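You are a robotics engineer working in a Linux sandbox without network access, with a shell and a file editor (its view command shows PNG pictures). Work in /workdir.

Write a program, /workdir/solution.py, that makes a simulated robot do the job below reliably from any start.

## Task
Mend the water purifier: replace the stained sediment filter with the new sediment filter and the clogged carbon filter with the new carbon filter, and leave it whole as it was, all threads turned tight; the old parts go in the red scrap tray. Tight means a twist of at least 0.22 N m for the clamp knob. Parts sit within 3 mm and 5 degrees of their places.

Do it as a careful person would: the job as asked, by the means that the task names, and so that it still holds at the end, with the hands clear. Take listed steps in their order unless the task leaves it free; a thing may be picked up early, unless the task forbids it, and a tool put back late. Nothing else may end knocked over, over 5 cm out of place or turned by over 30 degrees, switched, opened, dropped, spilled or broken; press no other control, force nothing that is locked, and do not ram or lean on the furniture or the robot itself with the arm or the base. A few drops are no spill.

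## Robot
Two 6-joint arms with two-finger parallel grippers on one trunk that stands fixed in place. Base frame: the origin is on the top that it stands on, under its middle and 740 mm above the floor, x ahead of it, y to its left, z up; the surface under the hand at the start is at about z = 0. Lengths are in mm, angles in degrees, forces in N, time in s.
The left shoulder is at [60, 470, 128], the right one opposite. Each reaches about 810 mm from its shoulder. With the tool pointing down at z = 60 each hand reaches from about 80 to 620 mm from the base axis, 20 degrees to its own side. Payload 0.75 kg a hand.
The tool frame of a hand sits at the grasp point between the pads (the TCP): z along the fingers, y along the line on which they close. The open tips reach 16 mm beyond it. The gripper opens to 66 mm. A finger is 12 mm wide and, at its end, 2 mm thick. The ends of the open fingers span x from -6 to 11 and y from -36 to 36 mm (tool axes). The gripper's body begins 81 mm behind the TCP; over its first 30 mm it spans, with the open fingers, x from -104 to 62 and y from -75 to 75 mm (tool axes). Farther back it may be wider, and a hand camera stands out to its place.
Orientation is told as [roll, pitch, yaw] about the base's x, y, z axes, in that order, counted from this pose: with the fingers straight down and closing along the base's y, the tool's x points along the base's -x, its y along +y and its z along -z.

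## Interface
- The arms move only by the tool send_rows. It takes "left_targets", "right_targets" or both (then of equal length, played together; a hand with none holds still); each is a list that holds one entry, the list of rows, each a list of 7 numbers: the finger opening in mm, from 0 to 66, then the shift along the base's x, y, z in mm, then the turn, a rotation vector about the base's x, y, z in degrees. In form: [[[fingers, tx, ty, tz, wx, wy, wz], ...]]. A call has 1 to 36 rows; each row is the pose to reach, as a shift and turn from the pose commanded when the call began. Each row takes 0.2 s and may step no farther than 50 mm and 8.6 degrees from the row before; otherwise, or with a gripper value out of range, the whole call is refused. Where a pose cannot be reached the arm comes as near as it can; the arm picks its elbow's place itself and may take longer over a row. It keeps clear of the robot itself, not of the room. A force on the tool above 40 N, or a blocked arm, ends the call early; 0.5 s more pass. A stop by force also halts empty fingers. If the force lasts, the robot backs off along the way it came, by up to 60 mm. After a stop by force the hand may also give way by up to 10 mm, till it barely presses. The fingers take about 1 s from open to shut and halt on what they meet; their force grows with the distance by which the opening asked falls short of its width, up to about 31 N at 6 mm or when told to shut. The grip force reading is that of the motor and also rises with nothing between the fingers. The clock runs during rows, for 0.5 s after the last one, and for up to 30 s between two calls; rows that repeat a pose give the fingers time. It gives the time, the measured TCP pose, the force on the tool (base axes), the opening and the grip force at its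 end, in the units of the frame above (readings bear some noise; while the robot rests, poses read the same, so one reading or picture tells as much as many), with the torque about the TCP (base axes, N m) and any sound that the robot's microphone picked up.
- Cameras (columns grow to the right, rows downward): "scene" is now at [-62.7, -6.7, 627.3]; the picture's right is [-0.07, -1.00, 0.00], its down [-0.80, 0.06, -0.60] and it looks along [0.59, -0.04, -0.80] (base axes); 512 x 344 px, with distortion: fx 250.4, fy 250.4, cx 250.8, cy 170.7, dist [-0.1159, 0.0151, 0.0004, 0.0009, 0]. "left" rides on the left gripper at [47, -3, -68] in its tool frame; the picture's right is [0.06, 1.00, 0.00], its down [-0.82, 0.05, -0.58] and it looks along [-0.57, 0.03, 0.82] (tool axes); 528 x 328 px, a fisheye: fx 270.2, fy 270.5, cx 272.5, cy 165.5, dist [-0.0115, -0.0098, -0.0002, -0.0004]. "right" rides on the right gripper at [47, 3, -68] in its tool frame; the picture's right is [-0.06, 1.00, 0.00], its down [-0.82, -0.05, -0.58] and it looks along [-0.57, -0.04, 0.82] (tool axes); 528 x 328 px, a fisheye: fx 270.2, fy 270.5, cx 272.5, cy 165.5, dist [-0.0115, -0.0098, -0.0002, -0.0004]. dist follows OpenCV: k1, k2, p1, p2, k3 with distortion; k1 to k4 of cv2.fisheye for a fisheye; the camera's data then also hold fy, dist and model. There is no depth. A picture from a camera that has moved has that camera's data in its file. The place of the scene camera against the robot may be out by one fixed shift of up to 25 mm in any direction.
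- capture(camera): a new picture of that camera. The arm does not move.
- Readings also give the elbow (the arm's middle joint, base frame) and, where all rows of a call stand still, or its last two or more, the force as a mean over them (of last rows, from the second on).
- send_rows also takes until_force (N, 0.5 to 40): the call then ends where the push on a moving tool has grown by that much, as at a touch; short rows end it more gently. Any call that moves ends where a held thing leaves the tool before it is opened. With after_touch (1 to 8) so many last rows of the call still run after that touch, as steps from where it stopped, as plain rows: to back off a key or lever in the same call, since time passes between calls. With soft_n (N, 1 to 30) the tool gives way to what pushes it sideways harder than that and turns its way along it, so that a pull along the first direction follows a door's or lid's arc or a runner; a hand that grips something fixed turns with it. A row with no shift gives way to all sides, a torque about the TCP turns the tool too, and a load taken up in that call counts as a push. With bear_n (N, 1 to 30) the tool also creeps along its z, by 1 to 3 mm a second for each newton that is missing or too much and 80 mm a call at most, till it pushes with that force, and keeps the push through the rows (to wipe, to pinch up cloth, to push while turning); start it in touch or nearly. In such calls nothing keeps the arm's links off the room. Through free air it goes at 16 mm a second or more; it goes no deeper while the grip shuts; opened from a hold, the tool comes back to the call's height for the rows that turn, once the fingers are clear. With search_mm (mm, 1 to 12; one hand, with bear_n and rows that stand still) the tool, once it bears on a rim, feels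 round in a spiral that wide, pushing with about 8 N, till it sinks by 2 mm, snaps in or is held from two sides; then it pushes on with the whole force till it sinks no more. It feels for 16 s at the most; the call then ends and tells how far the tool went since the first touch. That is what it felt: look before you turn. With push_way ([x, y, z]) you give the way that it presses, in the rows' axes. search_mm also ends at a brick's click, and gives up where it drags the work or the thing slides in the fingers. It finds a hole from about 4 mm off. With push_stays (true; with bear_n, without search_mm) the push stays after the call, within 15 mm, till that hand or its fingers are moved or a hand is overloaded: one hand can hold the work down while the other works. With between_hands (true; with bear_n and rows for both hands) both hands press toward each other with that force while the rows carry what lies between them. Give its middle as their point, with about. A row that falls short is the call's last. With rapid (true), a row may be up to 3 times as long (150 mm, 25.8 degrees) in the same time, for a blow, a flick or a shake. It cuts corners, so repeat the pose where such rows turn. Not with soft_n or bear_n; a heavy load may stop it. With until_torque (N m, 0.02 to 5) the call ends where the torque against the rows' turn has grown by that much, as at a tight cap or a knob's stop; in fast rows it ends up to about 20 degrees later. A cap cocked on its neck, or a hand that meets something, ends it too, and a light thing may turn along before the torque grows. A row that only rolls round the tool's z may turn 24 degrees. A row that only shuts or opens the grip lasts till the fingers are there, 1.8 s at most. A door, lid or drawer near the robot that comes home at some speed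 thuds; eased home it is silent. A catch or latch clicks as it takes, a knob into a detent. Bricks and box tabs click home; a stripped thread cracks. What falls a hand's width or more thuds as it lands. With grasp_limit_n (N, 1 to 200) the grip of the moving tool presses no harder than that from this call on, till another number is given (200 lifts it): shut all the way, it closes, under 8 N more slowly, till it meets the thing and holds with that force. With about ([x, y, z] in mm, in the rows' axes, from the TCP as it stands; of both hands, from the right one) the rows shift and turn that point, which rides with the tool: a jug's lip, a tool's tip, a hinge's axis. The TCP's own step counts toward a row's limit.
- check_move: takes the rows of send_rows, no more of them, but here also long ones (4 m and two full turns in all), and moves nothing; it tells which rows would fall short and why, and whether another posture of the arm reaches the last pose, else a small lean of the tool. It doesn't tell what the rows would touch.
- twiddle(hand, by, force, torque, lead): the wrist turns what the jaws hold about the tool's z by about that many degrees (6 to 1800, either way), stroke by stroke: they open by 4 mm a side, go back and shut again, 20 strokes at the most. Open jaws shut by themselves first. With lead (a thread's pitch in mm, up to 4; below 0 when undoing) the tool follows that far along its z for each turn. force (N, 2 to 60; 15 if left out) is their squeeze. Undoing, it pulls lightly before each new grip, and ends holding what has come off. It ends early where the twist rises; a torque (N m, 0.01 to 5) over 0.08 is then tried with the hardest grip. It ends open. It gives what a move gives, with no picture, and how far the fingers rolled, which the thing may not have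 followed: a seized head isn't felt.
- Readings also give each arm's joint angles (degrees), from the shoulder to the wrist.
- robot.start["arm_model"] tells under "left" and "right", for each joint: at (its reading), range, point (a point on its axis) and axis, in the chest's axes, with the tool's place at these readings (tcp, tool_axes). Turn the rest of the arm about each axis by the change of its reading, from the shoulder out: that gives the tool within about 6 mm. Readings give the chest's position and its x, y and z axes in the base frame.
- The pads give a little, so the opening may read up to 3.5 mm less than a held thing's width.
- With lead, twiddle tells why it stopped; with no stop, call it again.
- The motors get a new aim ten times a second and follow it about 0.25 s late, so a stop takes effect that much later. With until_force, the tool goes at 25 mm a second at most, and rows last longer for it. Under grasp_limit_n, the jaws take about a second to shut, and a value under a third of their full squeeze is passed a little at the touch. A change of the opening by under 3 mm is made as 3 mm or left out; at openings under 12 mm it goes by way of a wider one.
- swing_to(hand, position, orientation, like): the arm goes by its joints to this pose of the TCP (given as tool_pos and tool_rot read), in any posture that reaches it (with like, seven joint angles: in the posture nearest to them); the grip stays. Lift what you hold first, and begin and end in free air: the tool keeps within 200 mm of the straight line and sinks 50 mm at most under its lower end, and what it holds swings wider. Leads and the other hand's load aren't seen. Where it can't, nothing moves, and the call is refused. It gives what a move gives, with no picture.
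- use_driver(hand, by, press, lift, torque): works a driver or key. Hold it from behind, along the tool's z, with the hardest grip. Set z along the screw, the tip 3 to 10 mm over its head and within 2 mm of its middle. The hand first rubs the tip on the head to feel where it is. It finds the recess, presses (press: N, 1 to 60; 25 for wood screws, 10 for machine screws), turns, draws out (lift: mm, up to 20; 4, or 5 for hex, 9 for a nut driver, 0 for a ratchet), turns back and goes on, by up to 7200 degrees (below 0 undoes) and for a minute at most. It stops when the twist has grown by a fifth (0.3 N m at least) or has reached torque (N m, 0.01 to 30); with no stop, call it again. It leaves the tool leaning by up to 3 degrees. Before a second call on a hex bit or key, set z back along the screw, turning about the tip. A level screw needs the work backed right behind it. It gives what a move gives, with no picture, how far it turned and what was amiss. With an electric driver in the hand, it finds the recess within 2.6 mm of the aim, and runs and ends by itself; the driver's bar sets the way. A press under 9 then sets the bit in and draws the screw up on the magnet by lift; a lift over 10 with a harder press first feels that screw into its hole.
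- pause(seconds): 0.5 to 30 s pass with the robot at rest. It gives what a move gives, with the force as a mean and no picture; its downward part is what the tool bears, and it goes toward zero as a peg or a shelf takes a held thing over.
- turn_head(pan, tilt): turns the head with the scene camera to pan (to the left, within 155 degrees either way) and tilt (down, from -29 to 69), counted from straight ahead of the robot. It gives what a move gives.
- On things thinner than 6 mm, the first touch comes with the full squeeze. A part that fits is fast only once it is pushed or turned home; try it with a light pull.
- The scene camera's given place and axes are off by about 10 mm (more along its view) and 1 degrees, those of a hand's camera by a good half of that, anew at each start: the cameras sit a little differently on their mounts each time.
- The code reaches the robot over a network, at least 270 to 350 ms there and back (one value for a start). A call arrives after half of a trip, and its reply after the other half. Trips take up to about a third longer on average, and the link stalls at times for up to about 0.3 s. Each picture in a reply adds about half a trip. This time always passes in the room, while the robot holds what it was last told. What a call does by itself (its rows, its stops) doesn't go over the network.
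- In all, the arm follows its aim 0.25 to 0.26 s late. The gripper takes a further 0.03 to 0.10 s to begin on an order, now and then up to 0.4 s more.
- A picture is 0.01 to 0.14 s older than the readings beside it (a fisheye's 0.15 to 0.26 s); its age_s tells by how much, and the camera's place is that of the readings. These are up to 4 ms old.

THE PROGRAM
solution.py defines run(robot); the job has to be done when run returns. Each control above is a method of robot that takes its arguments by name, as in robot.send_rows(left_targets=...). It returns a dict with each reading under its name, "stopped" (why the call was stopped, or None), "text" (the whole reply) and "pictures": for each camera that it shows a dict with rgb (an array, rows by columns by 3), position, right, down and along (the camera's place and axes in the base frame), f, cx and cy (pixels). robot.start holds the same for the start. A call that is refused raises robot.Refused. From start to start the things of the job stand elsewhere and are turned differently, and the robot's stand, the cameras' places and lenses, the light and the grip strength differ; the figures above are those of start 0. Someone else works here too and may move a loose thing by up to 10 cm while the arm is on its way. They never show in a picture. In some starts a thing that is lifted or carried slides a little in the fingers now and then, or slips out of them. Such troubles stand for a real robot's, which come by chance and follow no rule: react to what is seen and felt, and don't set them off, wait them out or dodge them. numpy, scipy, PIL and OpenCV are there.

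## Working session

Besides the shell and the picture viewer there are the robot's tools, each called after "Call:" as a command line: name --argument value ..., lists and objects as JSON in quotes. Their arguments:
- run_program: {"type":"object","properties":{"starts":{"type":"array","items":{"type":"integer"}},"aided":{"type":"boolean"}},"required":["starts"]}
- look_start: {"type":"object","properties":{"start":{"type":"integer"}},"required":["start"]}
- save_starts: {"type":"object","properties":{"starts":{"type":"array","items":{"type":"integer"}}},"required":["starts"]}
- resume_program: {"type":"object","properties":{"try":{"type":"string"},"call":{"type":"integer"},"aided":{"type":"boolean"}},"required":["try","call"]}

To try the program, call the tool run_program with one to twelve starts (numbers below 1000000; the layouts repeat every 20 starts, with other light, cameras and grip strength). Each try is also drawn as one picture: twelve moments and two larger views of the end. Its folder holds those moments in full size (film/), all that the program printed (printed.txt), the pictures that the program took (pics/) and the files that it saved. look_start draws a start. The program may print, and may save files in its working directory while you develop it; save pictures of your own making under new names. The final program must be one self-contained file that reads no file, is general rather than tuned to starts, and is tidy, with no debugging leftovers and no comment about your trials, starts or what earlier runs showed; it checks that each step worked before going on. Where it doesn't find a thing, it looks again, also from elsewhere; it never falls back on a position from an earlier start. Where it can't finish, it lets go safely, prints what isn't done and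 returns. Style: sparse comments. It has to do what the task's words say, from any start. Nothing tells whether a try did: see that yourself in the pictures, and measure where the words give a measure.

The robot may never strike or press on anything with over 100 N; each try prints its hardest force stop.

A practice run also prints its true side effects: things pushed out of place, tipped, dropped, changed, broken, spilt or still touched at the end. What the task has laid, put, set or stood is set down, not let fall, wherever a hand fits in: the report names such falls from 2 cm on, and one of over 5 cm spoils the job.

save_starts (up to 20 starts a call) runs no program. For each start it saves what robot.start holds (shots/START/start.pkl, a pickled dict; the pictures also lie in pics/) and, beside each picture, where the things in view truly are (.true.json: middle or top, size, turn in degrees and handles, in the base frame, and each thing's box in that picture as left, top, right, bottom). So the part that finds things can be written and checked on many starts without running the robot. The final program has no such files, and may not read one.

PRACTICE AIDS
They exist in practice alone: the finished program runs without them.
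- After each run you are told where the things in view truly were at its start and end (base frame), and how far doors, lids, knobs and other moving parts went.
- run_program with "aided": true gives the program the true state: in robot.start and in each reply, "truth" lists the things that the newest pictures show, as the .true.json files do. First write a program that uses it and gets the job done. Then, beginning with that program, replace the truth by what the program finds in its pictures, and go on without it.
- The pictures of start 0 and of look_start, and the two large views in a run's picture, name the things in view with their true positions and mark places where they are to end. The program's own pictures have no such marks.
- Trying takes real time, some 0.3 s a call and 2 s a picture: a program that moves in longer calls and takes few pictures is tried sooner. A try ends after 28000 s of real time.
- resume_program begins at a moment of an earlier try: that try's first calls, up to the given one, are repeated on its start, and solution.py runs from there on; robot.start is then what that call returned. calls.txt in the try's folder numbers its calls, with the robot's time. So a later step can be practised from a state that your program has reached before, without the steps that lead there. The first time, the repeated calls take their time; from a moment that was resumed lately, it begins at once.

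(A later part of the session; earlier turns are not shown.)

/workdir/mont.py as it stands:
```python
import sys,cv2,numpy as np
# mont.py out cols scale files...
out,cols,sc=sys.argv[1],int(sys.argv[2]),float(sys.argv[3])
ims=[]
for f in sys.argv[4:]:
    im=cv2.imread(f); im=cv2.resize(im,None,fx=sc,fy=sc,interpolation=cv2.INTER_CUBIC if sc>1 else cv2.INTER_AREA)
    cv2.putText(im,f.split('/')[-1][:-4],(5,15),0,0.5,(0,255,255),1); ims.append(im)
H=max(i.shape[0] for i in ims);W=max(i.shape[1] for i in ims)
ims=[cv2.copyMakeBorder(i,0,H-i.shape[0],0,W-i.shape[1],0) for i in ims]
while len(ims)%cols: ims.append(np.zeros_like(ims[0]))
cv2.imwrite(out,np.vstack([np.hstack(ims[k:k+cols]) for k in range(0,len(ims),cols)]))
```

Call:
run_program --starts '[330,331,332,333,334,335,336,337,338,339]'

```text
start 330: the program ran to its end; ended at 1107 s after 383 calls; force stops 0; side effects: none; picture: runs/109_start330/film.png
truly, at the start (base frame, mm): water purifier middle [203.0, -22.0, 83.0], turned -168.0 degrees; new sediment filter middle [314.0, 288.0, 54.0], turned -88.0 degrees; new carbon filter middle [317.0, 216.0, 54.0], turned -88.0 degrees; membrane filter middle [200.0, -61.0, 76.0], turned -168.0 degrees; purifier cover middle [229.0, -16.0, 164.0], turned -168.0 degrees; clogged carbon filter middle [184.0, 13.0, 76.0], turned -168.0 degrees; scrap top [373.0, -307.0, 4.0], turned -86.0 degrees; purple spares tray middle [315.0, 252.0, 7.0], turned -88.0 degrees; purifier leaflet middle [539.0, 31.0, 133.0], turned -96.0 degrees; red scrap tray middle [373.0, -307.0, 15.0], turned -86.0 degrees
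truly, at the end (base frame, mm): water purifier middle [203.0, -22.0, 83.0], turned -168.0 degrees; new sediment filter middle [259.0, 29.0, 76.0], turned -167.0 degrees; new carbon filter middle [185.0, 13.0, 76.0], turned -121.0 degrees; membrane filter middle [200.0, -61.0, 76.0], turned -168.0 degrees; mineral filter middle [275.0, -45.0, 76.0], turned -168.0 degrees; filter head middle [230.0, -17.0, 135.0], turned -168.0 degrees; purifier cover middle [230.0, -16.0, 164.0], turned -168.0 degrees; clamp knob middle [230.0, -16.0, 162.0], turned 103.0 degrees; stained sediment filter middle [402.0, -269.0, 54.0], turned 154.0 degrees; clogged carbon filter middle [348.0, -325.0, 54.0], turned 154.0 degrees; scrap top [373.0, -307.0, 4.0], turned -86.0 degrees; red scrap tray middle [373.0, -307.0, 15.0], turned -86.0 degrees; purple spares tray middle [315.0, 252.0, 7.0], turned -88.0 degrees; blue shorts middle [461.0, 478.0, 34.0], its own corners (two of the hem, then the upper outer ends) [[471.0, 524.0, 1.0], [342.0, 515.0, 1.0], [343.0, 410.0, 6.0], [491.0, 385.0, 2.0]], the middle of its top edge [385.0, 458.0, 1.0], 18% lying open
The purifier is mended.

start 331: the program ran to its end; ended at 1147 s after 422 calls; force stops 0; side effects: none; picture: runs/109_start331/film.png
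truly, at the start (base frame, mm): water purifier middle [283.0, -79.0, 83.0], turned -83.0 degrees; new sediment filter middle [334.0, 329.0, 54.0], turned 177.0 degrees; new carbon filter middle [390.0, 261.0, 54.0], turned -84.0 degrees; mineral filter middle [313.0, -9.0, 76.0], turned -83.0 degrees; purifier cover middle [280.0, -51.0, 164.0], turned -83.0 degrees; stained sediment filter middle [238.0, -18.0, 76.0], turned -83.0 degrees; clogged carbon filter middle [247.0, -94.0, 76.0], turned -83.0 degrees; scrap top [388.0, -345.0, 4.0], turned -118.0 degrees; purple spares tray middle [386.0, 296.0, 7.0], turned -84.0 degrees; purifier leaflet middle [607.0, -37.0, 133.0], turned -90.0 degrees; red scrap tray middle [388.0, -345.0, 15.0], turned -118.0 degrees
truly, at the end (base frame, mm): water purifier middle [283.0, -79.0, 83.0], turned -83.0 degrees; new sediment filter middle [238.0, -19.0, 76.0], turned 158.0 degrees; new carbon filter middle [247.0, -94.0, 76.0], turned -97.0 degrees; purifier cover middle [280.0, -52.0, 164.0], turned -84.0 degrees; stained sediment filter middle [425.0, -333.0, 54.0], turned 151.0 degrees; clogged carbon filter middle [352.0, -357.0, 54.0], turned -164.0 degrees; scrap top [388.0, -345.0, 4.0], turned -118.0 degrees; red scrap tray middle [388.0, -345.0, 15.0], turned -118.0 degrees; purple spares tray middle [383.0, 297.0, 7.0], turned -83.0 degrees; blue shorts middle [511.0, 528.0, 34.0], its own corners (two of the hem, then the upper outer ends) [[521.0, 574.0, 1.0], [392.0, 565.0, 1.0], [393.0, 460.0, 6.0], [541.0, 435.0, 2.0]], the middle of its top edge [435.0, 508.0, 1.0], 18% lying open
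The purifier is mended.

start 332: the program ran to its end; ended at 1148 s after 412 calls; force stops 0; side effects: none; picture: runs/109_start332/film.png
truly, at the start (base frame, mm): water purifier middle [221.0, -52.0, 83.0], turned -75.0 degrees; new sediment filter middle [325.0, 322.0, 54.0], turned -88.0 degrees; new carbon filter middle [368.0, 251.0, 54.0], turned -74.0 degrees; purifier cover middle [214.0, -25.0, 164.0], turned -75.0 degrees; stained sediment filter middle [168.0, 2.0, 76.0], turned -75.0 degrees; clogged carbon filter middle [187.0, -72.0, 76.0], turned -75.0 degrees; scrap top [370.0, -280.0, 4.0], turned -96.0 degrees; red scrap tray middle [370.0, -280.0, 15.0], turned -96.0 degrees; purple spares tray middle [358.0, 285.0, 7.0], turned -74.0 degrees; purifier leaflet middle [592.0, -3.0, 133.0], turned -89.0 degrees
truly, at the end (base frame, mm): water purifier middle [221.0, -52.0, 83.0], turned -75.0 degrees; new sediment filter middle [168.0, 2.0, 76.0], turned -85.0 degrees; new carbon filter middle [187.0, -71.0, 76.0], turned -108.0 degrees; membrane filter middle [261.0, -52.0, 76.0], turned -75.0 degrees; mineral filter middle [242.0, 21.0, 76.0], turned -75.0 degrees; purifier cover middle [215.0, -24.0, 164.0], turned -76.0 degrees; stained sediment filter middle [403.0, -257.0, 54.0], turned -96.0 degrees; clogged carbon filter middle [342.0, -304.0, 54.0], turned -146.0 degrees; scrap top [370.0, -280.0, 4.0], turned -96.0 degrees; purple spares tray middle [358.0, 285.0, 7.0], turned -74.0 degrees; red scrap tray middle [370.0, -280.0, 15.0], turned -96.0 degrees; blue shorts middle [511.0, 528.0, 34.0], its own corners (two of the hem, then the upper outer ends) [[521.0, 574.0, 1.0], [392.0, 565.0,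 1.0], [393.0, 460.0, 6.0], [541.0, 435.0, 2.0]], the middle of its top edge [435.0, 508.0, 1.0], 18% lying open
The purifier is mended.

start 333: the program ran to its end; ended at 1322 s after 462 calls; force stops 0; side effects: none; picture: runs/109_start333/film.png
truly, at the start (base frame, mm): water purifier middle [197.0, 10.0, 83.0], turned -134.0 degrees; new sediment filter middle [347.0, 273.0, 54.0], turned 152.0 degrees; new carbon filter middle [386.0, 204.0, 54.0], turned -91.0 degrees; membrane filter middle [218.0, -24.0, 76.0], turned -134.0 degrees; mineral filter middle [270.0, 31.0, 76.0], turned -134.0 degrees; purifier cover middle [216.0, 30.0, 164.0], turned -134.0 degrees; stained sediment filter middle [215.0, 83.0, 76.0], turned -134.0 degrees; clogged carbon filter middle [163.0, 28.0, 76.0], turned -134.0 degrees; scrap top [340.0, -267.0, 4.0], turned -81.0 degrees; purple spares tray middle [386.0, 240.0, 7.0], turned -91.0 degrees; red scrap tray middle [340.0, -267.0, 15.0], turned -81.0 degrees; purifier leaflet middle [615.0, -100.0, 133.0], turned -94.0 degrees
truly, at the end (base frame, mm): water purifier middle [197.0, 10.0, 83.0], turned -134.0 degrees; new carbon filter middle [163.0, 29.0, 76.0], turned -95.0 degrees; membrane filter middle [218.0, -24.0, 76.0], turned -134.0 degrees; mineral filter middle [270.0, 30.0, 76.0], turned -134.0 degrees; filter head middle [216.0, 29.0, 135.0], turned -134.0 degrees; purifier cover middle [217.0, 30.0, 164.0], turned -134.0 degrees; clamp knob middle [217.0, 30.0, 162.0], turned 132.0 degrees; stained sediment filter middle [367.0, -237.0, 54.0], turned -147.0 degrees; clogged carbon filter middle [321.0, -301.0, 54.0], turned 174.0 degrees; scrap top [340.0, -267.0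, 4.0], turned -81.0 degrees; red scrap tray middle [340.0, -267.0, 15.0], turned -81.0 degrees; purple spares tray middle [386.0, 240.0, 7.0], turned -91.0 degrees; blue shorts middle [511.0, 478.0, 34.0], its own corners (two of the hem, then the upper outer ends) [[521.0, 524.0, 1.0], [392.0, 515.0, 1.0], [393.0, 410.0, 6.0], [541.0, 385.0, 2.0]], the middle of its top edge [435.0, 458.0, 1.0], 18% lying open
The purifier is mended.

start 334: the program ran to its end; ended at 1070 s after 387 calls; force stops 0; side effects: none; picture: runs/109_start334/film.png
truly, at the start (base frame, mm): water purifier middle [304.0, -10.0, 83.0], turned -70.0 degrees; new sediment filter middle [364.0, 335.0, 54.0], turned 40.0 degrees; new carbon filter middle [383.0, 266.0, 54.0], turned -89.0 degrees; purifier cover middle [295.0, 16.0, 164.0], turned -70.0 degrees; stained sediment filter middle [246.0, 39.0, 76.0], turned -70.0 degrees; clogged carbon filter middle [272.0, -33.0, 76.0], turned -70.0 degrees; scrap top [324.0, -313.0, 4.0], turned -116.0 degrees; red scrap tray middle [324.0, -313.0, 15.0], turned -116.0 degrees; purple spares tray middle [382.0, 302.0, 7.0], turned -89.0 degrees; purifier leaflet middle [603.0, -51.0, 133.0], turned -88.0 degrees
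truly, at the end (base frame, mm): water purifier middle [304.0, -10.0, 83.0], turned -70.0 degrees; new sediment filter middle [246.0, 38.0, 76.0], turned 41.0 degrees; new carbon filter middle [272.0, -33.0, 76.0], turned -131.0 degrees; filter head middle [295.0, 16.0, 135.0], turned -70.0 degrees; purifier cover middle [296.0, 16.0, 164.0], turned -70.0 degrees; clamp knob middle [295.0, 16.0, 162.0], turned -156.0 degrees; stained sediment filter middle [368.0, -306.0, 54.0], turned -102.0 degrees; clogged carbon filter middle [291.0, -330.0, 54.0], turned -147.0 degrees; scrap top [324.0, -313.0, 4.0], turned -116.0 degrees; red scrap tray middle [324.0, -313.0, 15.0], turned -116.0 degrees; purple spares tray middle [382.0, 302.0, 7.0], turned -89.0 degrees; blue shorts middle [511.0, 528.0, 34.0], its own corners (two of the hem, then the upper outer ends) [[521.0, 574.0, 1.0], [392.0, 565.0, 1.0], [393.0, 461.0, 6.0], [541.0, 435.0, 2.0]], the middle of its top edge [435.0, 508.0, 1.0], 18% lying open
The purifier is mended.

start 335: the program ran to its end; ended at 1164 s after 413 calls; force stops 0; side effects: none; picture: runs/109_start335/film.png
truly, at the start (base frame, mm): water purifier middle [329.0, 0.0, 83.0], turned -116.0 degrees; new sediment filter middle [395.0, 278.0, 54.0], turned -104.0 degrees; new carbon filter middle [378.0, 208.0, 54.0], turned -104.0 degrees; membrane filter middle [359.0, -26.0, 76.0], turned -116.0 degrees; purifier cover middle [341.0, 25.0, 164.0], turned -116.0 degrees; stained sediment filter middle [324.0, 76.0, 76.0], turned -116.0 degrees; clogged carbon filter middle [291.0, 8.0, 76.0], turned -116.0 degrees; scrap top [382.0, -377.0, 4.0], turned -83.0 degrees; purple spares tray middle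 [386.0, 243.0, 7.0], turned -104.0 degrees; purifier leaflet middle [597.0, -116.0, 133.0], turned -85.0 degrees; red scrap tray middle [382.0, -377.0, 15.0], turned -83.0 degrees
truly, at the end (base frame, mm): water purifier middle [329.0, 0.0, 83.0], turned -116.0 degrees; new sediment filter middle [324.0, 76.0, 76.0], turned -111.0 degrees; new carbon filter middle [290.0, 8.0, 76.0], turned -126.0 degrees; membrane filter middle [358.0, -26.0, 76.0], turned -116.0 degrees; filter head middle [342.0, 26.0, 135.0], turned -117.0 degrees; purifier cover middle [341.0, 27.0, 164.0], turned -117.0 degrees; clamp knob middle [341.0, 25.0, 162.0], turned 160.0 degrees; stained sediment filter middle [408.0, -341.0, 54.0], turned -177.0 degrees; clogged carbon filter middle [362.0, -405.0, 54.0], turned -171.0 degrees; scrap top [382.0, -377.0, 4.0], turned -83.0 degrees; red scrap tray middle [382.0, -377.0, 15.0], turned -83.0 degrees; purple spares tray middle [386.0, 243.0, 7.0], turned -104.0 degrees; blue shorts middle [511.0, 478.0, 34.0], its own corners (two of the hem, then the upper outer ends) [[521.0, 524.0, 1.0], [392.0, 515.0, 1.0], [393.0, 410.0, 6.0], [541.0, 385.0, 2.0]], the middle of its top edge [435.0, 458.0, 1.0], 18% lying open
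The purifier is mended.

start 336: the program ran to its end; ended at 1186 s after 431 calls; force stops 0; side effects: none; picture: runs/109_start336/film.png
truly, at the start (base frame, mm): water purifier middle [344.0, 50.0, 83.0], turned -100.0 degrees; new sediment filter middle [325.0, 331.0, 54.0], turned 121.0 degrees; new carbon filter middle [328.0, 254.0, 54.0], turned -108.0 degrees; membrane filter middle [379.0, 33.0, 76.0], turned -100.0 degrees; purifier cover middle [349.0, 77.0, 164.0], turned -100.0 degrees; stained sediment filter middle [318.0, 121.0, 76.0], turned -100.0 degrees; clogged carbon filter middle [304.0, 47.0, 76.0], turned -100.0 degrees; scrap top [317.0, -307.0, 4.0], turned -104.0 degrees; purple spares tray middle [340.0, 288.0, 7.0], turned -108.0 degrees; purifier leaflet middle [569.0, -23.0, 133.0], turned -88.0 degrees; red scrap tray middle [317.0, -307.0, 15.0], turned -104.0 degrees
truly, at the end (base frame, mm): water purifier middle [344.0, 50.0, 83.0], turned -100.0 degrees; new sediment filter middle [318.0, 122.0, 76.0], turned 110.0 degrees; new carbon filter middle [304.0, 47.0, 76.0], turned -134.0 degrees; purifier cover middle [348.0, 78.0, 164.0], turned -101.0 degrees; stained sediment filter middle [355.0, -288.0, 54.0], turned -163.0 degrees; clogged carbon filter middle [284.0, -329.0, 54.0], turned -149.0 degrees; scrap top [317.0, -307.0, 4.0], turned -104.0 degrees; red scrap tray middle [317.0, -307.0, 15.0], turned -104.0 degrees; purple spares tray middle [340.0, 288.0, 7.0], turned -108.0 degrees; blue shorts middle [461.0, 528.0, 34.0], its own corners (two of the hem, then the upper outer ends) [[471.0, 574.0, 1.0], [342.0, 565.0, 1.0], [343.0, 460.0, 6.0], [491.0, 435.0, 2.0]], the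 middle of its top edge [385.0, 508.0, 1.0], 18% lying open
The purifier is mended.

start 337: the program ran to its end; ended at 1207 s after 435 calls; force stops 0; side effects: none; picture: runs/109_start337/film.png
truly, at the start (base frame, mm): water purifier middle [301.0, -95.0, 83.0], turned -90.0 degrees; new sediment filter middle [331.0, 284.0, 54.0], turned -81.0 degrees; new carbon filter middle [342.0, 213.0, 54.0], turned -81.0 degrees; mineral filter middle [340.0, -29.0, 76.0], turned -90.0 degrees; purifier cover middle [301.0, -67.0, 164.0], turned -90.0 degrees; stained sediment filter middle [264.0, -29.0, 76.0], turned -90.0 degrees; clogged carbon filter middle [263.0, -105.0, 76.0], turned -90.0 degrees; scrap top [348.0, -320.0, 4.0], turned -97.0 degrees; blue shorts middle [461.0, 478.0, 34.0], its own corners (two of the hem, then the upper outer ends) [[471.0, 524.0, 1.0], [342.0, 515.0, 1.0], [343.0, 410.0, 6.0], [491.0, 385.0, 2.0]], the middle of its top edge [385.0, 458.0, 1.0], 18% lying open; red scrap tray middle [348.0, -320.0, 15.0], turned -97.0 degrees; purifier leaflet middle [554.0, -107.0, 133.0], turned -90.0 degrees; purple spares tray middle [337.0, 248.0, 7.0], turned -81.0 degrees
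truly, at the end (base frame, mm): water purifier middle [301.0, -94.0, 83.0], turned -90.0 degrees; new sediment filter middle [264.0, -29.0, 76.0], turned -93.0 degrees; new carbon filter middle [263.0, -104.0, 76.0], turned -92.0 degrees; membrane filter middle [340.0, -105.0, 76.0], turned -90.0 degrees; mineral filter middle [339.0, -29.0, 76.0], turned -90.0 degrees; filter head middle [301.0, -67.0, 135.0], turned -90.0 degrees; purifier cover middle [301.0, -67.0, 164.0], turned -90.0 degrees; stained sediment filter middle [379.0, -294.0, 54.0], turned 157.0 degrees; clogged carbon filter middle [319.0, -343.0, 54.0], turned -156.0 degrees; scrap top [348.0, -320.0, 4.0], turned -97.0 degrees; red scrap tray middle [348.0, -320.0, 15.0], turned -97.0 degrees; purple spares tray middle [337.0, 248.0, 7.0], turned -81.0 degrees; blue shorts middle [461.0, 478.0, 34.0], its own corners (two of the hem, then the upper outer ends) [[471.0, 524.0, 1.0], [342.0, 515.0, 1.0], [343.0, 410.0, 6.0], [491.0, 385.0, 2.0]], the middle of its top edge [385.0, 458.0, 1.0], 18% lying open
The purifier is mended.

start 338: the program ran to its end; ended at 1182 s after 410 calls; force stops 0; side effects: none; picture: runs/109_start338/film.png
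truly, at the start (base frame, mm): water purifier middle [339.0, -10.0, 83.0], turned -78.0 degrees; new sediment filter middle [297.0, 296.0, 54.0], turned -18.0 degrees; new carbon filter middle [316.0, 218.0, 54.0], turned -97.0 degrees; mineral filter middle [362.0, 62.0, 76.0], turned -78.0 degrees; purifier cover middle [333.0, 17.0, 164.0], turned -78.0 degrees; stained sediment filter middle [287.0, 46.0, 76.0], turned -78.0 degrees; clogged carbon filter middle [304.0, -28.0, 76.0], turned -78.0 degrees; scrap top [278.0, -268.0, 4.0], turned -82.0 degrees; purple spares tray middle [320.0, 254.0, 7.0], turned -97.0 degrees; red scrap tray middle [278.0, -268.0, 15.0], turned -82.0 degrees; purifier leaflet middle [568.0, 14.0, 133.0], turned -93.0 degrees
truly, at the end (base frame, mm): water purifier middle [339.0, -10.0, 83.0], turned -78.0 degrees; new sediment filter middle [287.0, 45.0, 76.0], turned -13.0 degrees; new carbon filter middle [304.0, -29.0, 76.0], turned -95.0 degrees; filter head middle [333.0, 17.0, 135.0], turned -77.0 degrees; purifier cover middle [333.0, 17.0, 164.0], turned -77.0 degrees; clamp knob middle [333.0, 17.0, 162.0], turned -158.0 degrees; stained sediment filter middle [302.0, -229.0, 54.0], turned -81.0 degrees; clogged carbon filter middle [257.0, -296.0, 54.0], turned -142.0 degrees; scrap top [278.0, -268.0, 4.0], turned -82.0 degrees; red scrap tray middle [278.0, -268.0, 15.0], turned -82.0 degrees; purple spares tray middle [320.0, 254.0, 7.0], turned -97.0 degrees; blue shorts middle [461.0, 478.0, 34.0], its own corners (two of the hem, then the upper outer ends) [[471.0, 524.0, 1.0], [342.0, 515.0, 1.0], [343.0, 410.0, 6.0], [491.0, 385.0, 2.0]], the middle of its top edge [385.0, 458.0, 1.0], 18% lying open
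The purifier is mended.

start 339: the program ran to its end; ended at 1308 s after 465 calls; force stops 0; side effects: none; picture: runs/109_start339/film.png
truly, at the start (base frame, mm): water purifier middle [333.0, -79.0, 83.0], turned -86.0 degrees; new sediment filter middle [309.0, 331.0, 54.0], turned -143.0 degrees; new carbon filter middle [340.0, 262.0, 54.0], turned -86.0 degrees; mineral filter middle [366.0, -11.0, 76.0], turned -86.0 degrees; purifier cover middle [331.0, -51.0, 164.0], turned -86.0 degrees; stained sediment filter middle [290.0, -16.0, 76.0], turned -86.0 degrees; clogged carbon filter middle [296.0, -92.0, 76.0], turned -86.0 degrees; scrap top [340.0, -333.0, 4.0], turned -55.0 degrees; purifier leaflet middle [561.0, 42.0, 133.0], turned -94.0 degrees; red scrap tray middle [340.0, -333.0, 15.0], turned -55.0 degrees; purple spares tray middle [338.0, 298.0, 7.0], turned -86.0 degrees
truly, at the end (base frame, mm): water purifier middle [333.0, -79.0, 83.0], turned -86.0 degrees; new sediment filter middle [291.0, -15.0, 76.0], turned -158.0 degrees; new carbon filter middle [296.0, -91.0, 76.0], turned -98.0 degrees; purifier cover middle [332.0, -51.0, 164.0], turned -87.0 degrees; stained sediment filter middle [381.0, -337.0, 54.0], turned 155.0 degrees; clogged carbon filter middle [312.0, -323.0, 54.0], turned -161.0 degrees; scrap top [340.0, -333.0, 4.0], turned -55.0 degrees; red scrap tray middle [340.0, -333.0, 15.0], turned -55.0 degrees; purple spares tray middle [338.0, 298.0, 7.0], turned -86.0 degrees; blue shorts middle [461.0, 528.0, 34.0], its own corners (two of the hem, then the upper outer ends) [[471.0, 574.0, 1.0], [342.0, 565.0, 1.0], [343.0, 460.0, 6.0], [491.0, 435.0, 2.0]], the middle of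 its top edge [385.0, 508.0, 1.0], 18% lying open
Trying to put the cover back: the cover slipped out of the fingers.
The purifier is mended.
```

```bash
cd /workdir && python3 mont.py v/end109.png 4 0.55 $(for s in 330 331 332 333 334 335 336 337 338 339; do ls runs/109_start$s/film/11_*.png; done) $(ls runs/109_start339/pics/*_scene.png | tail -8 | head -6); for r in 106_start310 108_start320 109_start339; do cmp solution.py runs/$r/solution.py && echo same; done; cat runs/10[689]_start3*/printed.txt | sort | uniq -c
```

```text
same
same
same
     30 The purifier is mended.
      1 Trying to fit the new sediment filter: the new sediment filter slipped out of the fingers.
      1 Trying to put the clamp knob back: the clamp knob does not go onto its rod.
      1 Trying to put the cover back: the cover slipped out of the fingers.
      4 Trying to put the filter head back: the filter head has been moved.
      4 Trying to put the filter head back: the filter head is not where it was seen.
      1 Trying to put the filter head back: the filter head slipped out of the fingers.
      1 Trying to unscrew the clamp knob: the clamp knob slipped out of the fingers.
```

View /workdir/v/end109.png

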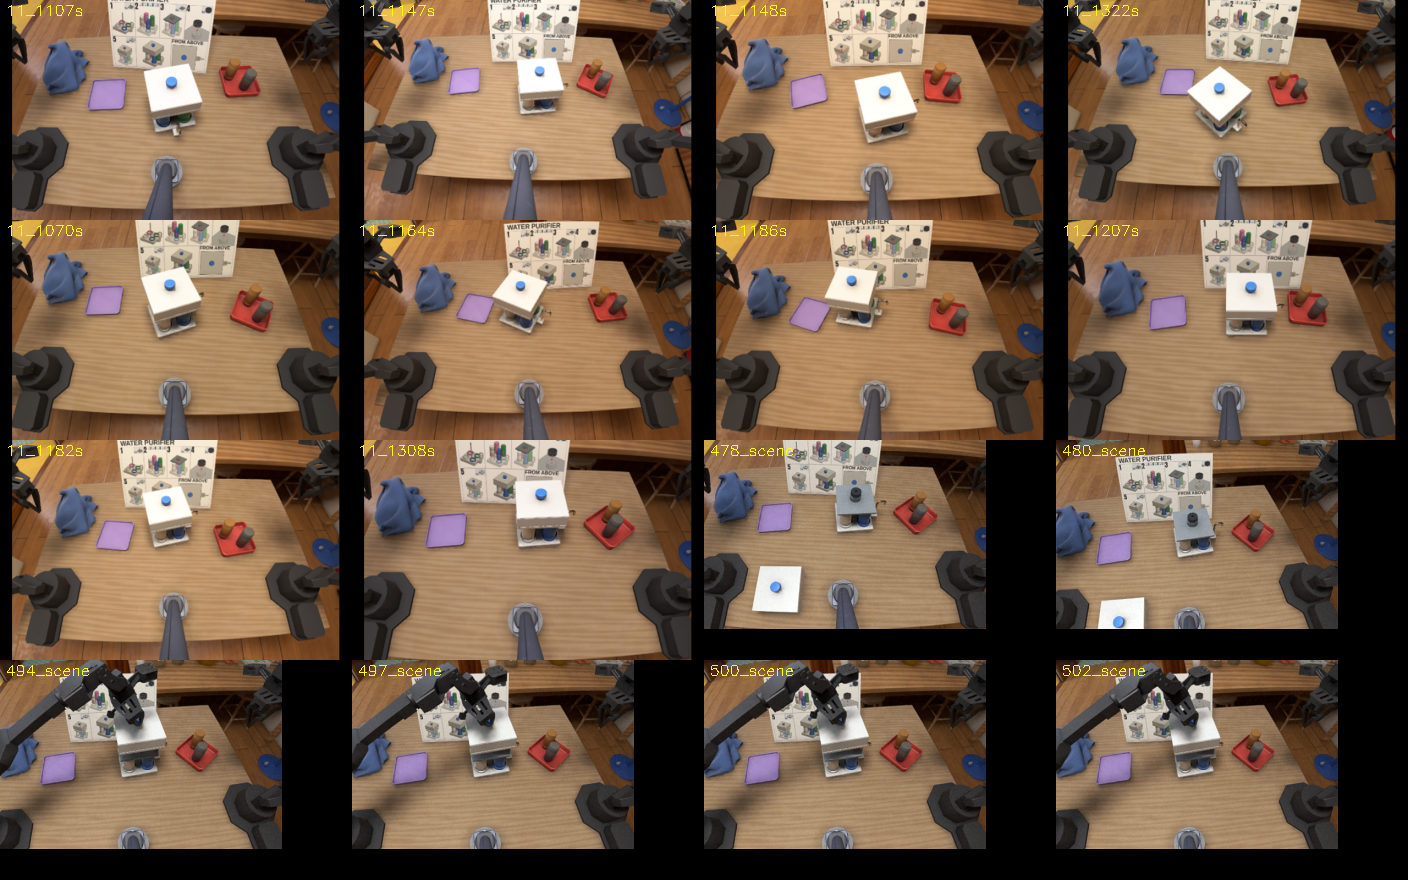

